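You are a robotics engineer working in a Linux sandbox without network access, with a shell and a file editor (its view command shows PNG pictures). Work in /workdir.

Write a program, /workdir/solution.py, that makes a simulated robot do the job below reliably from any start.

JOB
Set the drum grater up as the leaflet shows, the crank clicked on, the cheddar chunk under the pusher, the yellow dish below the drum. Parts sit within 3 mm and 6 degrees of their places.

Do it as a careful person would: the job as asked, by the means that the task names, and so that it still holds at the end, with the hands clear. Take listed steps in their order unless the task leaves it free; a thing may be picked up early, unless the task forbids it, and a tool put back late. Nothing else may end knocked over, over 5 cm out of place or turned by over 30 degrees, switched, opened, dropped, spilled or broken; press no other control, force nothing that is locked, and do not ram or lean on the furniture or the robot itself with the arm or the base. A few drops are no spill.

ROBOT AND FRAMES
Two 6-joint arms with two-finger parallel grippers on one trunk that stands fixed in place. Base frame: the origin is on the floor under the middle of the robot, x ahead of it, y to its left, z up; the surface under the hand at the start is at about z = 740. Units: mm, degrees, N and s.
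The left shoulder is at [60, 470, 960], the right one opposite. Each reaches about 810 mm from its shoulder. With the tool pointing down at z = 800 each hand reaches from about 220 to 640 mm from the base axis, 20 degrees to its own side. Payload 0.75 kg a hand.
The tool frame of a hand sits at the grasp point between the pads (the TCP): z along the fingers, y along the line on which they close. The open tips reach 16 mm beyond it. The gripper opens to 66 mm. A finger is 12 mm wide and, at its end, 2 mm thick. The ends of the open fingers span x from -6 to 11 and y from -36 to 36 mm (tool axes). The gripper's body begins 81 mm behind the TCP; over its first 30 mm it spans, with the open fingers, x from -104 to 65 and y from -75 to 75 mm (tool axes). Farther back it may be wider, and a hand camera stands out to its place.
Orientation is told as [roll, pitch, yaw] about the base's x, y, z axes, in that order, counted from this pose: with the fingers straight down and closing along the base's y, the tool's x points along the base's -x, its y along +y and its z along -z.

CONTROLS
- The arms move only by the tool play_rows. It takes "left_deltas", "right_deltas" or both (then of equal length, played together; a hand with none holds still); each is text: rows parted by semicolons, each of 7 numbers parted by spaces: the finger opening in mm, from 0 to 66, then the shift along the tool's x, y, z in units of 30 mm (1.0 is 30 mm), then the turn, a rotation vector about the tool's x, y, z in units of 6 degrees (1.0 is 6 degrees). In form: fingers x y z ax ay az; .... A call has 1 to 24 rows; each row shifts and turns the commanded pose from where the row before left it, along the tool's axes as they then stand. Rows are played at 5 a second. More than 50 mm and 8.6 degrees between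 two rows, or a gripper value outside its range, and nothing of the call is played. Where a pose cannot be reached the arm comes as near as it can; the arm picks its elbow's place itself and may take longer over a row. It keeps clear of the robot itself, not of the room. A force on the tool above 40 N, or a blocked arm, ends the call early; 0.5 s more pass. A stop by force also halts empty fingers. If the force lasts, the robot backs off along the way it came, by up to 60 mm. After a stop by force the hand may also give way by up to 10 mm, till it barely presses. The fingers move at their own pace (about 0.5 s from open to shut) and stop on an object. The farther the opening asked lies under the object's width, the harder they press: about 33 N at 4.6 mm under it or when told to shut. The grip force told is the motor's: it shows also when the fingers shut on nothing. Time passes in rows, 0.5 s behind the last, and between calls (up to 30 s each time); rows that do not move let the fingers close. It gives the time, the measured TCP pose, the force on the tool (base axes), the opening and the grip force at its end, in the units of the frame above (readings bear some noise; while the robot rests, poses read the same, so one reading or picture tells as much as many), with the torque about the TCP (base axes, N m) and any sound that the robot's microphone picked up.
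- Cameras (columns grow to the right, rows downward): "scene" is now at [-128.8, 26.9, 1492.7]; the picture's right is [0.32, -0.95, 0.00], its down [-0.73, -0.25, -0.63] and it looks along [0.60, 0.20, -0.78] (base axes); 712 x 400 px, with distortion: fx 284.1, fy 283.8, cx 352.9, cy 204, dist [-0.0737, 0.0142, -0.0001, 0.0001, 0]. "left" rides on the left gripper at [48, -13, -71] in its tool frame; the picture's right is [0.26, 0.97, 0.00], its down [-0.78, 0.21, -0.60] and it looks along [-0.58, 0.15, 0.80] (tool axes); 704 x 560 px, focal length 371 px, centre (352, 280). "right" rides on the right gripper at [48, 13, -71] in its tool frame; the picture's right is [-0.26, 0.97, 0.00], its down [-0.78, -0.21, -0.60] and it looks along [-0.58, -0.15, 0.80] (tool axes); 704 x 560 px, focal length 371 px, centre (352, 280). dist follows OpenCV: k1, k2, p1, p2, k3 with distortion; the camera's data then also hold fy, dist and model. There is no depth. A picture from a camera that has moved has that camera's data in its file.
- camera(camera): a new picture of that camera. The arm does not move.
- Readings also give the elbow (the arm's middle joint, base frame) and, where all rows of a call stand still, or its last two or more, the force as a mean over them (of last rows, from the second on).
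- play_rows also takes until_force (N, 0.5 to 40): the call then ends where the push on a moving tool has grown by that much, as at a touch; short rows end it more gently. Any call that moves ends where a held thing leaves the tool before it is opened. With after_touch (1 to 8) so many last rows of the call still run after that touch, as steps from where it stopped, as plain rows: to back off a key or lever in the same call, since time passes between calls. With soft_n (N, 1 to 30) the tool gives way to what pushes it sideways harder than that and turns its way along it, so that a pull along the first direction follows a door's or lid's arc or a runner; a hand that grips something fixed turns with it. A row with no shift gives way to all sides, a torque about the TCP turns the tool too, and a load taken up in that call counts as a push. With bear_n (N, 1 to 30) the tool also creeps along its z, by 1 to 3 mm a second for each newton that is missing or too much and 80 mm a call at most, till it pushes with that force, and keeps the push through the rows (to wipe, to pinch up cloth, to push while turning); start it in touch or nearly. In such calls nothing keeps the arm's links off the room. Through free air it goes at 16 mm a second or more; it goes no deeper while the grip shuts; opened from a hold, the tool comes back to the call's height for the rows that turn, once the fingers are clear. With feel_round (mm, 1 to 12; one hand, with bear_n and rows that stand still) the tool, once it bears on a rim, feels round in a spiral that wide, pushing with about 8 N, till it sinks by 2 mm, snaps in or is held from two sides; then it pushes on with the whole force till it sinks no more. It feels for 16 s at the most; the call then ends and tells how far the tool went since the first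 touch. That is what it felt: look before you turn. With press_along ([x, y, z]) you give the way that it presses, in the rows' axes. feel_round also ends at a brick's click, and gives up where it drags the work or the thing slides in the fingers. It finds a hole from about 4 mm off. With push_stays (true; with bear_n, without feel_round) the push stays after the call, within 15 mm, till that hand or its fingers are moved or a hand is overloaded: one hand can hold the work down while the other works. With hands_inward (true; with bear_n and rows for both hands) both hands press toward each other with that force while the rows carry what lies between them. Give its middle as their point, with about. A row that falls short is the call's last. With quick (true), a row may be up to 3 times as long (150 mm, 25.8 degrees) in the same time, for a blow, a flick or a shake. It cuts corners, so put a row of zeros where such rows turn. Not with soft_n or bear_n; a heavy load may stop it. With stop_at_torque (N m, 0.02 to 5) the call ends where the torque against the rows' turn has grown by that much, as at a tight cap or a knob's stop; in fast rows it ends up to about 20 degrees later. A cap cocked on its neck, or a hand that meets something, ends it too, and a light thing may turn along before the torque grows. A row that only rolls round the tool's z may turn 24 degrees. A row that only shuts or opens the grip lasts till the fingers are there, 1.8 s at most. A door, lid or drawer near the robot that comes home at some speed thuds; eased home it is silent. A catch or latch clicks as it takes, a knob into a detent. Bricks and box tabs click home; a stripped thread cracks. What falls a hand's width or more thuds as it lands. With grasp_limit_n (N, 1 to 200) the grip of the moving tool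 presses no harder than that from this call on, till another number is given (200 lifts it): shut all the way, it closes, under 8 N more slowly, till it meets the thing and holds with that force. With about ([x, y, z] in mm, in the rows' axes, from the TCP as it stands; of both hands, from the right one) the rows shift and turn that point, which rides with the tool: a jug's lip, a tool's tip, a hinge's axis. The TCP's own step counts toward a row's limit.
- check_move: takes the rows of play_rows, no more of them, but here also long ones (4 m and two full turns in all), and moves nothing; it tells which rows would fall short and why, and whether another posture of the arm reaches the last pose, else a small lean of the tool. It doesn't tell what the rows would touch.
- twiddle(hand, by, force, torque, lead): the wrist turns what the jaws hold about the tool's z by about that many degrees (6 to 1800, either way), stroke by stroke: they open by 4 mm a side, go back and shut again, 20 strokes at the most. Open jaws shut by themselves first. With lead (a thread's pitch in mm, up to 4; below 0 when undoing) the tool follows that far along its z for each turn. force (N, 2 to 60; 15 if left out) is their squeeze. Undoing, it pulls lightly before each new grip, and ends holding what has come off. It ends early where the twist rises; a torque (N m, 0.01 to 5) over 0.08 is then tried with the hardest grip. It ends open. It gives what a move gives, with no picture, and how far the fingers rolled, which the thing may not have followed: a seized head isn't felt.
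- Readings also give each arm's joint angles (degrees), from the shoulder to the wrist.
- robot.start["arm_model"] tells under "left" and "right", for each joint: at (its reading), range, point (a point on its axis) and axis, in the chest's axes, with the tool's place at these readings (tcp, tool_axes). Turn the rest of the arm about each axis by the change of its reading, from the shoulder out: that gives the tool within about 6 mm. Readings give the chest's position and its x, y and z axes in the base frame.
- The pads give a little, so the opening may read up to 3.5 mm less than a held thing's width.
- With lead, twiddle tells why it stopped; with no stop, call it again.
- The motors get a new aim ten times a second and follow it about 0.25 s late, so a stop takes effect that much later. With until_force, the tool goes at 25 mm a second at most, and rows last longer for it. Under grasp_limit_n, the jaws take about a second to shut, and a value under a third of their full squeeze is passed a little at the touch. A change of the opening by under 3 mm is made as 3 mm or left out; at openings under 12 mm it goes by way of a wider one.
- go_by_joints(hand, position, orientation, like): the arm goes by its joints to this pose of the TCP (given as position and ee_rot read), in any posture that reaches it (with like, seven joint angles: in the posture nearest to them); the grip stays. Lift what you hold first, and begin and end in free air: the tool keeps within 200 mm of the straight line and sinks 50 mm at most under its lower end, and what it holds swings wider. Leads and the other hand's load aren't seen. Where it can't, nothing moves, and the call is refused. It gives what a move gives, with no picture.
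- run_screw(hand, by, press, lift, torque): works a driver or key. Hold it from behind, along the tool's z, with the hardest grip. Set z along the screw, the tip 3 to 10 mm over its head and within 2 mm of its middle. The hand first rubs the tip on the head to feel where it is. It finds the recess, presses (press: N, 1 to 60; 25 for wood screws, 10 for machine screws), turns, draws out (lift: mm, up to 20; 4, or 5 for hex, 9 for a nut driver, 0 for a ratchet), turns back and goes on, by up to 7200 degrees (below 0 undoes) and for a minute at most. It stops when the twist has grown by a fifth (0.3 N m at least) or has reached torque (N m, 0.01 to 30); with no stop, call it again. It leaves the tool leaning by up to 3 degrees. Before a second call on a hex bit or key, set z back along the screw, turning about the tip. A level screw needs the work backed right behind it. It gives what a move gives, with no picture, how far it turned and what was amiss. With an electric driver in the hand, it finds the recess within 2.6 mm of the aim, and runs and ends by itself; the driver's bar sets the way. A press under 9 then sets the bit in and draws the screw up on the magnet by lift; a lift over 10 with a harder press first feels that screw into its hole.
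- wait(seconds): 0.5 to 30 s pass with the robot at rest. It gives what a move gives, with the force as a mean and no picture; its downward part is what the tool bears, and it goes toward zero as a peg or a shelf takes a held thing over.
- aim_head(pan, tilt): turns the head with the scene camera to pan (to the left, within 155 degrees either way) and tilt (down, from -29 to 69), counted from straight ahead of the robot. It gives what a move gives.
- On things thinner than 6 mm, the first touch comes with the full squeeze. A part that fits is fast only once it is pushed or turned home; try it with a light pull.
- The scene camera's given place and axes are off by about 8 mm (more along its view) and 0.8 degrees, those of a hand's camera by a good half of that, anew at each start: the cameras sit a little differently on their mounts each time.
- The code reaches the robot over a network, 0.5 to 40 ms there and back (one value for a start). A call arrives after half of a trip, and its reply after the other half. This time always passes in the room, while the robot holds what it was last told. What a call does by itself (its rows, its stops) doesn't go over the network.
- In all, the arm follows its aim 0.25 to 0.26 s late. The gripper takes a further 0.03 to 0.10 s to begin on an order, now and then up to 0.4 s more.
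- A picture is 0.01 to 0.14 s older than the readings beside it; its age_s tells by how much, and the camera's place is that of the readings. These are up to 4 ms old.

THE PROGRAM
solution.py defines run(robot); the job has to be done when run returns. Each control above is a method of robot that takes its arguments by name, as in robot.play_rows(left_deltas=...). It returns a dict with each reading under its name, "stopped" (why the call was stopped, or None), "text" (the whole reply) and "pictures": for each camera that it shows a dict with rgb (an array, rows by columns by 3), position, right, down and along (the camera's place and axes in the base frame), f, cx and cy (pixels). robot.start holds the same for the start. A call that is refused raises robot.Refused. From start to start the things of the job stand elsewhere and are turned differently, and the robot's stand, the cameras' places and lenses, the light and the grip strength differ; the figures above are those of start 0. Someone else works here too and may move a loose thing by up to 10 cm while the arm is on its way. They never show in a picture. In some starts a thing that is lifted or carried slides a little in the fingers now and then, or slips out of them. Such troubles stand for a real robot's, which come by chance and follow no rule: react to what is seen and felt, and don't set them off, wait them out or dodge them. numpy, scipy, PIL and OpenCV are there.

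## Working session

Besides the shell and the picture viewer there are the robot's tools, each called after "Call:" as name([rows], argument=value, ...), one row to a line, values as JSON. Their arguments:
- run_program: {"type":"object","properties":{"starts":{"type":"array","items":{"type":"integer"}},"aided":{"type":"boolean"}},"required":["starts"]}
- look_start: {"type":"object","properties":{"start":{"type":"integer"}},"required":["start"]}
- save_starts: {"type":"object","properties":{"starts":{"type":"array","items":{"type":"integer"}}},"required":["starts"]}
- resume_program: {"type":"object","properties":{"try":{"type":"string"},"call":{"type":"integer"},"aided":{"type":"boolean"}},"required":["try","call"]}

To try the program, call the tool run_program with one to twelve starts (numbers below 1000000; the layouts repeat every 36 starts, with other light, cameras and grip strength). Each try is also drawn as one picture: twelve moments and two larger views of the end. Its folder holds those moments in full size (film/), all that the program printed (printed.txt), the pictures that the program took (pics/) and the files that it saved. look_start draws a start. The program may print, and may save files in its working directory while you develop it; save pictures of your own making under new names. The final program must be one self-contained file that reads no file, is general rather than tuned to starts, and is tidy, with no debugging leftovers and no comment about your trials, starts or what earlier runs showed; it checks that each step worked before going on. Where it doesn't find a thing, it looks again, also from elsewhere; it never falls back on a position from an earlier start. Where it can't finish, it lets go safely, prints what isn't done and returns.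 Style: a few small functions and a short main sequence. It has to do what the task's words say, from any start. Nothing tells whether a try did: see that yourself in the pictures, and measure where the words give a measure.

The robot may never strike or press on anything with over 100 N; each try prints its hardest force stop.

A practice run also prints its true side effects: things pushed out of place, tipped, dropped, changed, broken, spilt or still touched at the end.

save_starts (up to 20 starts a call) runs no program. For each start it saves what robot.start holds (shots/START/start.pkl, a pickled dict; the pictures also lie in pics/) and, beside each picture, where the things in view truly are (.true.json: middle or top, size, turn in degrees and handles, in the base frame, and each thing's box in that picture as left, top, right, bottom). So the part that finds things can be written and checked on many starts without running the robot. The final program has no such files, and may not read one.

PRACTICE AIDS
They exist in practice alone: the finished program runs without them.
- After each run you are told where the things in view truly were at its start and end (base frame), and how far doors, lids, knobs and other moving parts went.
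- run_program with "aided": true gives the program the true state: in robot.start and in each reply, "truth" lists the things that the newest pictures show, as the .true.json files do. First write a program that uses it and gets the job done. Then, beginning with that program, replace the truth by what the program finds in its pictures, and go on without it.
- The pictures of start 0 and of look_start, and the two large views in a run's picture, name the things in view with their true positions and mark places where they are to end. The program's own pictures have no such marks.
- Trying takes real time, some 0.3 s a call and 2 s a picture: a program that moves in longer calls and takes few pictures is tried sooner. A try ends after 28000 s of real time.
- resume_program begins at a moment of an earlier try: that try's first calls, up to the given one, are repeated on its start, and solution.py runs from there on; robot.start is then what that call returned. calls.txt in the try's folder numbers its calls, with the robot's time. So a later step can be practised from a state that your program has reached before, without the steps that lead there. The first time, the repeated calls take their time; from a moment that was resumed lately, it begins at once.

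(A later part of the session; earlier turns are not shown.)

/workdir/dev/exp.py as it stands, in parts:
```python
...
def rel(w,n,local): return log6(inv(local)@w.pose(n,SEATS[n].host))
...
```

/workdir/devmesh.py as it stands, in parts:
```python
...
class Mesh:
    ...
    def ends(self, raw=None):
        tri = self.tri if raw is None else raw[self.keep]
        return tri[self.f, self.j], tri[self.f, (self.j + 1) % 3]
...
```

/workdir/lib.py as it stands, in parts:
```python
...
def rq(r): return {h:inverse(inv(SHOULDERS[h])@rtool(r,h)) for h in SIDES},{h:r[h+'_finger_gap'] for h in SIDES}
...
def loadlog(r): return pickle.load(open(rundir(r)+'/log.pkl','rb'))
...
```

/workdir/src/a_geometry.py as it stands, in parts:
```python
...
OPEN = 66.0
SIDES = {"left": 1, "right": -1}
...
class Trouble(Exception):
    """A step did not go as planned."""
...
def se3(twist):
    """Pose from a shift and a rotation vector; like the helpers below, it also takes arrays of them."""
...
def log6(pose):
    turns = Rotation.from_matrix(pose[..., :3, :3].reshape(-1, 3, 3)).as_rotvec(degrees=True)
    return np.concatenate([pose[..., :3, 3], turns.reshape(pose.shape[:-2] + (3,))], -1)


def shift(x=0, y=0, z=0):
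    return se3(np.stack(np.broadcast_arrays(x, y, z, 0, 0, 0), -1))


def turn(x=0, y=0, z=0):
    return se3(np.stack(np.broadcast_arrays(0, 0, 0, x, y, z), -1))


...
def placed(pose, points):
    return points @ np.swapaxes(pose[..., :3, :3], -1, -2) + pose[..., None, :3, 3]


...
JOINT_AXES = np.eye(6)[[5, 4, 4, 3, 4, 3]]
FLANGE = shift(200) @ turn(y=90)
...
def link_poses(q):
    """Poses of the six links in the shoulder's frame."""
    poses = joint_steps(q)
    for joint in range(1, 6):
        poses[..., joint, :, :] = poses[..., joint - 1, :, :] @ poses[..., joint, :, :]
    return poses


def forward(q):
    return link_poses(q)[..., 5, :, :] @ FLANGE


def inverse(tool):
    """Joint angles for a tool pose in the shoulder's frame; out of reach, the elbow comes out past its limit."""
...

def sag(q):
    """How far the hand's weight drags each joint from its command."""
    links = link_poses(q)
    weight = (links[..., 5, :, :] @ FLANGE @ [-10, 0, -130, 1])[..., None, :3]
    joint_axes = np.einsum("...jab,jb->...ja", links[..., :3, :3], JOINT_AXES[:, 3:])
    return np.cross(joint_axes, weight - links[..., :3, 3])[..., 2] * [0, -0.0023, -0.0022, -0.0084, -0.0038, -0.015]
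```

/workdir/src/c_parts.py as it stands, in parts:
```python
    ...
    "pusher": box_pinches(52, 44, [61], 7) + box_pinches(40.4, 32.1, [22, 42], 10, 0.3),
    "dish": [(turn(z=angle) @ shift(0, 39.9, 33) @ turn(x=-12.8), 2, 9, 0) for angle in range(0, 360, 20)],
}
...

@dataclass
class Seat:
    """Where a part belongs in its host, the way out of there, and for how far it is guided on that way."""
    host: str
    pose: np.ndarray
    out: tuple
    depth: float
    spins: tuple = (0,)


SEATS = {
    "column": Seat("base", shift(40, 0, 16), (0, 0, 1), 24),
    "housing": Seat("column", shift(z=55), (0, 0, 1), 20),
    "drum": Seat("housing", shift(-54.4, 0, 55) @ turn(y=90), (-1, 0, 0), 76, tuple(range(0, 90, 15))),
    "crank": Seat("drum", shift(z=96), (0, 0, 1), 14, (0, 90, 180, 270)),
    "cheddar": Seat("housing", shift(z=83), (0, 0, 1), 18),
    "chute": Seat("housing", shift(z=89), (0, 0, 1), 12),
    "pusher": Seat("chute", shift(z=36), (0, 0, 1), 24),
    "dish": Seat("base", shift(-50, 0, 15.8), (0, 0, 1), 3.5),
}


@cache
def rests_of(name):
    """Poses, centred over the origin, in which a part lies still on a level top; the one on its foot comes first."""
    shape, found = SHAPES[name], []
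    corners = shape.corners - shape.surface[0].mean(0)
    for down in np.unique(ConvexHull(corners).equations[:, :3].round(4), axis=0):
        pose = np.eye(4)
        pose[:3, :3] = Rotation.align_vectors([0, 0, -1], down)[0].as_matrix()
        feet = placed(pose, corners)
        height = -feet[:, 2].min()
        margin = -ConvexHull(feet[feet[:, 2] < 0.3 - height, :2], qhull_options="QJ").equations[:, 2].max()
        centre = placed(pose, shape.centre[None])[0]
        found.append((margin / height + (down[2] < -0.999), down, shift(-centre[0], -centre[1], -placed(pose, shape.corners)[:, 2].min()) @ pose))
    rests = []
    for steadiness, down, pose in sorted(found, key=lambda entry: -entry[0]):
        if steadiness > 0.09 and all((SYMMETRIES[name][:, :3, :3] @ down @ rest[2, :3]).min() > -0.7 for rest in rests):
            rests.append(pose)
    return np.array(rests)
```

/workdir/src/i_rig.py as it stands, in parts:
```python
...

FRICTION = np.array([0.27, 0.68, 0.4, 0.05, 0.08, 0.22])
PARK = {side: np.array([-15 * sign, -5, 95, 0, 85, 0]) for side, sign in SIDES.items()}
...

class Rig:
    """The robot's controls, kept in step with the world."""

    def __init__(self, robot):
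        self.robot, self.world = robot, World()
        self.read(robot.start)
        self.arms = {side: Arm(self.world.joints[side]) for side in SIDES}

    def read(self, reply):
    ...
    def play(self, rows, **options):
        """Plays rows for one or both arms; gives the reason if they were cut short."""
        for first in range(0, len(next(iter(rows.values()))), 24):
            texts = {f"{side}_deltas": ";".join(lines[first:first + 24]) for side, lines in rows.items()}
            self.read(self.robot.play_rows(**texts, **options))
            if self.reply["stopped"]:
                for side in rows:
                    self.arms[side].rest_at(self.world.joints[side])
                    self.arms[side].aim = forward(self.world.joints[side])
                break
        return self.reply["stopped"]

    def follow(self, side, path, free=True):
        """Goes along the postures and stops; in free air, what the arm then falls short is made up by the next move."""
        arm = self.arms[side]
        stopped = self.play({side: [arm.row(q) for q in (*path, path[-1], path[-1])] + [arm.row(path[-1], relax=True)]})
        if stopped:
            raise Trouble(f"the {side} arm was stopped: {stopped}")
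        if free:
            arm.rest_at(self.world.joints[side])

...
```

Call:
resume_program(try="012_start51", call=169)

```text
start 51: the program ran to its end; ended at 391 s after 19 calls; force stops 3, the hardest at 41 N; side effects: none; picture: runs/014_start51/film.png
truly, at the start (base frame, mm): grater base middle [488.0, 40.0, 760.0], turned -89.0 degrees; grater column middle [361.0, 92.0, 777.0], turned 131.0 degrees; grater housing middle [546.0, 244.0, 790.0], turned 116.0 degrees; shredding drum middle [441.0, 283.0, 795.0], turned -107.0 degrees; cheddar chunk middle [370.0, -7.0, 761.0], turned -49.0 degrees; feed chute middle [331.0, -136.0, 770.0], turned -110.0 degrees; food pusher middle [440.0, -116.0, 773.0], turned -102.0 degrees; yellow dish middle [324.0, 251.0, 761.0], turned -103.0 degrees; grater crank middle [588.0, 86.0, 752.0], turned -81.0 degrees; cinnamon tin middle [435.0, 370.0, 748.0], turned 0.0 degrees; yellow mailer right inner wall middle [391.0, 477.0, 741.0], turned to 0.0 degrees (shut 90.0, open 0.0); yellow mailer right wall top middle [391.0, 509.0, 741.0], turned to 0.0 degrees (shut 90.0, open 0.0); yellow mailer right outer wall middle [391.0, 542.0, 741.0], turned to -0.0 degrees (shut 90.0, open 0.0); yellow mailer right front ear middle [308.0, 551.0, 741.0], turned to -0.0 degrees (shut 90.0, open 0.0); yellow mailer right back ear middle [473.0, 551.0, 741.0], turned to 0.0 degrees (shut 90.0, open 0.0)
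truly, at the end (base frame, mm): grater base middle [488.0, 40.0, 760.0], turned -89.0 degrees; grater column middle [489.0, 0.0, 793.0], turned 90.0 degrees; grater housing middle [489.0, 0.0, 861.0], turned 90.0 degrees; shredding drum middle [441.0, 283.0, 795.0], turned -107.0 degrees; cheddar chunk middle [370.0, -7.0, 761.0], turned -49.0 degrees; feed chute middle [331.0, -136.0, 770.0], turned -110.0 degrees; food pusher middle [440.0, -116.0, 773.0], turned -102.0 degrees; yellow dish middle [324.0, 251.0, 761.0], turned -103.0 degrees; grater crank middle [588.0, 86.0, 752.0], turned -81.0 degrees; yellow mailer right inner wall middle [391.0, 477.0, 741.0], turned to 0.0 degrees (shut 90.0, open 0.0); yellow mailer right wall top middle [391.0, 509.0, 741.0], turned to 0.0 degrees (shut 90.0, open 0.0); yellow mailer right outer wall middle [391.0, 542.0, 741.0], turned to -0.0 degrees (shut 90.0, open 0.0); leaflet middle [771.0, 33.0, 873.0], turned -83.0 degrees; yellow mailer right front ear middle [308.0, 551.0, 741.0], turned to -0.0 degrees (shut 90.0, open 0.0)
truly, parts that move: yellow mailer right inner wall turns from 90 (shut) to 0 (open) degrees: 0 at the start, 0 to 0 on the way, 0 at the end; yellow mailer right wall top turns from 90 (shut) to 0 (open) degrees: 0 at the start, 0 to 0 on the way, 0 at the end; yellow mailer right outer wall turns from 90 (shut) to 0 (open) degrees: -0 at the start, -0 to -0 on the way, -0 at the end; yellow mailer right front ear turns from 90 (shut) to 0 (open) degrees: -0 at the start, -0 to -0 on the way, -0 at the end; yellow mailer right back ear turns from 90 (shut) to 0 (open) degrees: 0 at the start, 0 to 0 on the way, 0 at the end; yellow mailer right lid wing turns from 90 (shut) to 0 (open) degrees: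 0 at the start, 0 to 0 on the way, 0 at the end
-50 (0, 0, -11) stop
-100 (0, 0, -6) stop
-20 (0, 0, -6) stop
```

```bash
cd /workdir && python3 -c "
from lib import *
L=loadlog('014_start51'); R=[]
for yaw,g,q,F,M in L['D']:
    lk=link_poses(q); ax=np.einsum('jab,jb->ja',lk[:,:3,:3],JOINT_AXES[:,3:]); p=forward(q)[:3,3]
    tau=(ax*(np.cross(p-lk[:,:3,3],F)+M*1000)).sum(1)/1000
    print(yaw,(g-q).round(2),tau.round(2),F,(forward(g)[:3,3]-p).round(1)); R.append(np.r_[yaw,g-q,tau])
R=np.array(R)
for y in set(R[:,0]): R[R[:,0]==y,1:]-=R[R[:,0]==y,1:].mean(0)
print([ (R[:,1+j]@R[:,7+j]/(R[:,7+j]@R[:,7+j])).round(3) for j in range(6)],[np.corrcoef(R[:,1+j],R[:,7+j])[0,1].round(2) for j in range(6)])
"
```

```text
-50 [-0.06  1.2  -0.15 -0.1  -1.36  0.05] [ 0.28 -5.53  2.44  0.04  2.85 -0.03] [-10.1   13.87  19.65] [ 0.3 -1.5 -8.3]
[np.float64(nan), np.float64(nan), np.float64(nan), np.float64(nan), np.float64(nan), np.float64(nan)] [np.float64(nan), np.float64(nan), np.float64(nan), np.float64(nan), np.float64(nan), np.float64(nan)]<string>:10: RuntimeWarning: invalid value encountered in scalar divide
numpy/lib/_function_base_impl.py:3057: RuntimeWarning: Degrees of freedom <= 0 for slice
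  c = cov(x, y, rowvar, dtype=dtype)
numpy/lib/_function_base_impl.py:2914: RuntimeWarning: divide by zero encountered in divide
  c *= np.true_divide(1, fact)
numpy/lib/_function_base_impl.py:2914: RuntimeWarning: invalid value encountered in multiply
  c *= np.true_divide(1, fact)
```

```bash
cd /workdir && python3 -c "
from lib import *
L=loadlog('014_start51')
for n,name,kw,r in L['calls'][3:]: print(n,name[:4],r['left_position'],r['left_ee_rot'],r['left_force'],r['left_wrist_torque'],(r['stopped'] or '')[:20],[ (np.array(x.split(),float)[1:4]*30).round(1).tolist() for x in kw.get('left_deltas','').split(';') if x][:7] if r['stopped'] else '')
"
```

```text
173 play [397.7, 381.0, 1066.4] [-1.7, -5.8, -14.9] [2.0, -0.4, 0.7] [-0.04, 0.09, -0.01]  
174 play [350.1, 105.3, 790.3] [0.3, -9.4, -46.9] [1.7, -2.8, -0.4] [0.11, 0.02, 0.0]  
175 play [345.3, 103.1, 758.1] [-1.1, -10.0, -46.4] [1.2, -2.1, 0.8] [0.12, 0.05, 0.0]  
176 play [345.8, 102.2, 757.6] [-1.2, -9.9, -46.3] [-10.9, 14.5, 20.1] [0.13, 0.14, -0.04]  
177 wait [345.8, 102.2, 757.6] [-1.2, -9.9, -46.3] [-10.0, 12.8, 18.5] [0.12, 0.09, 0.03]  
178 play [347.9, 103.4, 758.0] [-0.9, -10.0, -46.4] [0.6, -0.7, 0.4] [0.05, 0.05, -0.09] stopped in row 4 (le [[2.7, 0.3, 7.1], [-0.6, -0.0, 2.1], [-0.0, 0.0, 0.0], [-0.0, 0.0, 0.0], [-1.4, -0.2, -4.4]]
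179 play [340.2, 105.3, 782.7] [-1.3, -8.3, -46.4] [1.9, -1.9, -1.0] [0.05, 0.01, 0.0]  
180 play [347.3, 104.3, 796.9] [-1.8, -36.5, -95.9] [0.6, -0.6, 0.2] [0.03, 0.07, 0.02]  
181 play [349.0, 108.0, 760.0] [-1.9, -35.6, -95.6] [-2.8, 5.2, 4.4] [-0.01, 0.14, -0.07]  
182 play [349.9, 108.2, 759.9] [-2.2, -36.5, -95.7] [1.9, -0.8, 2.1] [0.04, 0.1, -0.07] stopped in row 4 (le [[3.9, 1.1, 6.4], [1.9, 0.3, 3.2], [1.9, 0.3, 3.2], [0.0, 0.0, 0.0], [0.0, 0.0, 0.0], [-1.8, -0.3, -3.5]]
183 play [342.3, 112.4, 782.8] [-3.2, -34.4, -95.0] [-1.3, 0.0, 0.3] [0.0, 0.11, -0.05]  
184 play [336.2, 114.6, 908.3] [1.9, -28.5, -24.5] [2.3, -1.3, -4.3] [0.03, 0.06, -0.04]  
185 play [342.8, 106.7, 793.1] [-1.6, -34.9, -15.6] [-2.3, 0.9, -1.1] [-0.06, 0.0, 0.01]  
186 play [341.0, 105.8, 757.8] [-2.3, -34.7, -15.6] [-2.0, 1.8, 1.2] [0.03, -0.08, 0.12]  
187 play [340.5, 102.6, 757.7] [-2.7, -35.6, -15.2] [1.4, -0.7, 0.3] [-0.04, 0.05, -0.1] stopped in row 6 (le [[4.5, -1.0, 5.9], [2.8, -0.7, 2.6], [2.6, -0.4, 2.7], [0.0, 0.0, 0.0], [0.0, 0.0, 0.0], [-3.0, 2.2, -2.6]]
188 play [335.7, 115.0, 781.5] [-0.7, -33.2, -15.9] [0.1, 1.9, -0.7] [-0.08, 0.07, -0.05]  
```

```bash
cd /workdir && cat > t.py <<'E'
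from lib import *
from scipy.optimize import least_squares
def series(r):
    L=loadlog(r); w0=L['pics'][0]['world']; rel={h:np.eye(4) for h in SIDES}; out={h:[] for h in SIDES}
    for n,name,kw,rep in L['calls']:
        if name!='play_rows': continue
        if rep['stopped'] or 'bear_n' in kw: break
        for h in SIDES:
            if h+'_deltas' not in kw: continue
            rows=kw[h+'_deltas'].split(';')
            for row in rows: rel[h]=rel[h]@se3(np.array(row.split(),float)[1:]*[30,30,30,6,6,6])
            if len(rows)<24 and n<45: out[h].append((rel[h],rq(rep)[0][h]))
    return {h:(forward(w0['joints'][h]),np.array([a for a,b in v]),np.array([b for a,b in v])) for h,v in out.items()}
S=[s for r in ['010_start36','010_start37','010_start38','011_start51','011_start59','012_start54'] for s in series(r).values()]
def res(x,flat=True):
    R=np.concatenate([inverse(T0@se3(x[6+6*k:12+6*k])@rel)-q-sag(q)*x[:6] for k,(T0,rel,q) in enumerate(S)])
    return R.ravel() if flat else R
x=least_squares(res,np.zeros(6+6*len(S))).x
print(x[:6]); print(x[6:].reshape(-1,6)); print(res(x,False).std(0))
E
python3 t.py
```

```text
[95.88 -1.04 -0.8  -1.03 -0.82 -0.67]
[[ -0.15   0.59  -8.12   1.17  -0.72  -0.08]
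 [ -1.21   0.77  -6.84  -0.65  -1.04  -0.06]
 [ -0.66  -0.47  -8.08   1.03  -1.04   0.18]
 [ -0.35   0.84  -7.37  -0.84  -0.93   0.04]
 [ -0.09  -0.38  -7.62   0.73  -1.16   0.06]
 [  0.61  -0.27  -9.76  -1.25  -0.65  -0.09]
 [ -0.38  -0.35  -7.58   0.79  -0.96  -0.09]
 [ -1.66   1.46 -11.96  -1.31  -1.01   0.13]
 [ -0.84  -0.63 -12.36   1.18  -1.21  -0.01]
 [ -1.22   0.52  -7.22  -0.77  -1.02   0.11]
 [  0.22   0.38  -8.83   0.95  -0.72   0.02]
 [  0.26   1.35  -8.54  -0.89  -0.8    0.06]]
[0.11 0.21 0.19 0.16 0.19 0.21]
```

```bash
cd /workdir && cat > t2.py <<'E'
from lib import *
from scipy.optimize import least_squares
def series(r):
    L=loadlog(r); w0=L['pics'][0]['world']; rel={h:np.eye(4) for h in SIDES}; out={h:[] for h in SIDES}
    for n,name,kw,rep in L['calls']:
        if name!='play_rows': continue
        if rep['stopped'] or 'bear_n' in kw: break
        for h in SIDES:
            if h+'_deltas' not in kw: continue
            rows=kw[h+'_deltas'].split(';')
            for row in rows: prev=rel[h]; rel[h]=rel[h]@se3(np.array(row.split(),float)[1:]*[30,30,30,6,6,6])
            if 3<len(rows)<24 and (n<41 or r.startswith('010')): out[h].append((rel[h],prev,rq(rep)[0][h]))
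    return {h:(forward(w0['joints'][h]-sag(w0['joints'][h])),*map(np.array,zip(*v))) for h,v in out.items()}
for r in ['010_start36','010_start37','010_start38','011_start51','011_start59','012_start54']:
  for h,(T0,rel,prev,q) in series(r).items():
    if len(q)<12: continue
    def res(x,flat=True):
        c=inverse(T0@se3(x[:6])@rel); lead=(inverse(T0@se3(x[:6])@prev)-c)/FRICTION
        R=c-q+sag(q)*x[6:12]-lead*x[12:]
        return np.r_[R.ravel(),x[:6]*[.05,.05,.05,.3,.3,.3],(x[6:12]-.9)*.5] if flat else R
    x=least_squares(res,np.zeros(18)).x
    print(r,h,len(q),'sag',x[7:12],'fric',FRICTION+x[12:],'sd',res(x,False).std(0))
E
python3 t2.py
```

```text
010_start36 left 19 sag [1.18 0.74 0.84 0.86 0.91] fric [0.34 0.65 0.44 0.05 0.05 0.16] sd [0.07 0.18 0.13 0.22 0.22 0.21]
010_start36 right 18 sag [1.01 0.93 1.16 0.94 0.91] fric [0.31 0.59 0.38 0.03 0.05 0.16] sd [0.08 0.17 0.17 0.14 0.2  0.15]
010_start37 left 19 sag [1.05 0.69 0.68 0.73 1.03] fric [0.3  0.62 0.47 0.04 0.1  0.23] sd [0.1  0.12 0.11 0.21 0.17 0.2 ]
010_start37 right 18 sag [0.8  1.08 1.24 0.87 0.84] fric [0.24 0.6  0.4  0.06 0.09 0.17] sd [0.09 0.21 0.26 0.15 0.2  0.2 ]
010_start38 left 19 sag [1.13 0.73 0.97 0.79 0.77] fric [0.34 0.57 0.44 0.06 0.11 0.21] sd [0.09 0.13 0.1  0.16 0.1  0.24]
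010_start38 right 18 sag [1.01 0.95 0.93 1.08 0.92] fric [0.3  0.51 0.42 0.03 0.06 0.21] sd [0.08 0.14 0.18 0.17 0.16 0.21]
011_start59 right 12 sag [1.03 1.04 1.07 1.26 0.88] fric [0.3  0.73 0.42 0.09 0.01 0.25] sd [0.1  0.21 0.22 0.1  0.19 0.14]
```

```bash
cd /workdir && python3 - <<'E'
s=open('src/a_geometry.py').read()
i=s.index('def sag(q):')
s=s[:i]+'''def torques(q, force, point):
    """Torque about each joint from a force at a point that is given in the tool's frame."""
    links = link_poses(q)
    joint_axes = np.einsum("jab,jb->ja", links[:, :3, :3], JOINT_AXES[:, 3:])
    return np.cross(joint_axes, placed(links[5] @ FLANGE, np.array([point])) - links[:, :3, 3]) @ force


def borne(q):
    """What the joints have to be told to bear the hand's weight at these angles."""
    return q + torques(q, [0, 0, 1], [-10, 0, -130]) * [0, 0.0024, 0.0019, 0.0083, 0.0034, 0.012]


'''
open('src/a_geometry.py','w').write(s)

s=open('src/c_parts.py').read()
i=s.index('@dataclass\nclass Seat'); j=s.index('@cache\ndef rests_of')
s=s[:i]+'''@dataclass
class Seat:
    """Where a part belongs in its host, how far it is guided on its way there, and how much play it then has."""
    host: str
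    pose: np.ndarray
    depth: float
    play: tuple
    out: tuple = (0, 0, 1)
    aside: tuple = (0, 0, 0)
    spins: tuple = (0,)

    @property
    def entry(self):
        """The offset from the seat at which the free way ends."""
        return np.multiply(self.out, self.depth + 25) + self.aside


SEATS = {
    "column": Seat("base", shift(40, 0, 16), 24, (0.15, 0.15, 0.2, 0.4, 0.4, 0.4)),
    "housing": Seat("column", shift(z=55), 20, (0.2, 0.2, 0.3, 0.6, 0.6, 0.6)),
    "drum": Seat("housing", shift(-54.4, 0, 55) @ turn(y=90), 76, (0.4, 0.4, 0.8, 0.4, 0.4, 3), out=(-1, 0, 0),
                 spins=tuple(range(0, 90, 15))),
    "crank": Seat("drum", shift(z=96), 14, (0.3, 0.3, 0.5, 1, 1, 3), spins=(0, 90, 180, 270)),
    "cheddar": Seat("housing", shift(z=83), 18, (1, 1, 0.5, 2, 3, 2)),
    "chute": Seat("housing", shift(z=89), 36, (0.4, 0.4, 0.3, 0.4, 0.4, 1)),
    "pusher": Seat("chute", shift(z=36), 24, (0.6, 0.6, 1, 1.2, 1.2, 1.2)),
    "dish": Seat("base", shift(-50, 0, 15.8), 3.5, (1.3, 1.3, 0.3, 0.4, 0.4, 3), aside=(-25, 0, 0)),
}


'''+s[j:]
s=s.replace('''    "dish": [(turn(z=angle) @ shift(0, 39.9, 33)''','''    "dish": [(turn(z=angle) @ shift(0, 39.9, 33)''')
open('src/c_parts.py','w').write(s)

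s=open('src/i_rig.py').read()
i=s.index('FRICTION ='); j=s.index('class Rig:')
s=s[:i]+'''FRICTION = np.array([0.3, 0.6, 0.42, 0.05, 0.07, 0.19])
COMPLIANCE = np.array([0.45, 0.22, 0.25, 1.1, 0.46, 1.5]) / 1000
PARK = {side: np.array([-15 * sign, -5, 95, 0, 85, 0]) for side, sign in SIDES.items()}


class Arm:
    """Writes postures as rows whose commands lead each joint by its load and its friction."""

    def __init__(self, q):
        self.opening = OPEN
        self.rest_at(q)

    def rest_at(self, q, slack=False):
        self.goal, self.lead, self.aim = q, np.zeros(6), forward(q if slack else borne(q))

    def row(self, q, relax=False, force=(0, 0, 0), point=(0, 0, 0)):
        """The row that leads to a posture, in which a point of the tool is to press with some force."""
        self.lead = np.zeros(6) if relax else np.clip(self.lead + (q - self.goal) / 0.1, -1, 1)
        aim = forward(borne(q) + FRICTION * self.lead + COMPLIANCE * torques(q, force, point))
        step = log6(inv(self.aim) @ aim) / [30, 30, 30, 6, 6, 6]
        self.goal, self.aim = q, aim
        return " ".join(f"{value:.5f}" for value in (self.opening, *step))


'''+s[j:]
s=s.replace('''                    self.arms[side].rest_at(self.world.joints[side])
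                    self.arms[side].aim = forward(self.world.joints[side])
                break
        return self.reply["stopped"]
''','''                    self.arms[side].rest_at(self.world.joints[side], slack=True)
                raise Trouble(f"an arm was stopped: {self.reply['stopped']}")
''').replace('''        """Plays rows for one or both arms; gives the reason if they were cut short."""''','''        """Plays rows for one or both arms."""''')
s=s.replace('''        stopped = self.play({side: [arm.row(q) for q in (*path, path[-1], path[-1])] + [arm.row(path[-1], relax=True)]})
        if stopped:
            raise Trouble(f"the {side} arm was stopped: {stopped}")
''','''        self.play({side: [arm.row(q) for q in (*path, path[-1], path[-1])] + [arm.row(path[-1], relax=True)]})
''')
open('src/i_rig.py','w').write(s)
E
grep -n "sag" src/*.py
```

```text
(no output)
```

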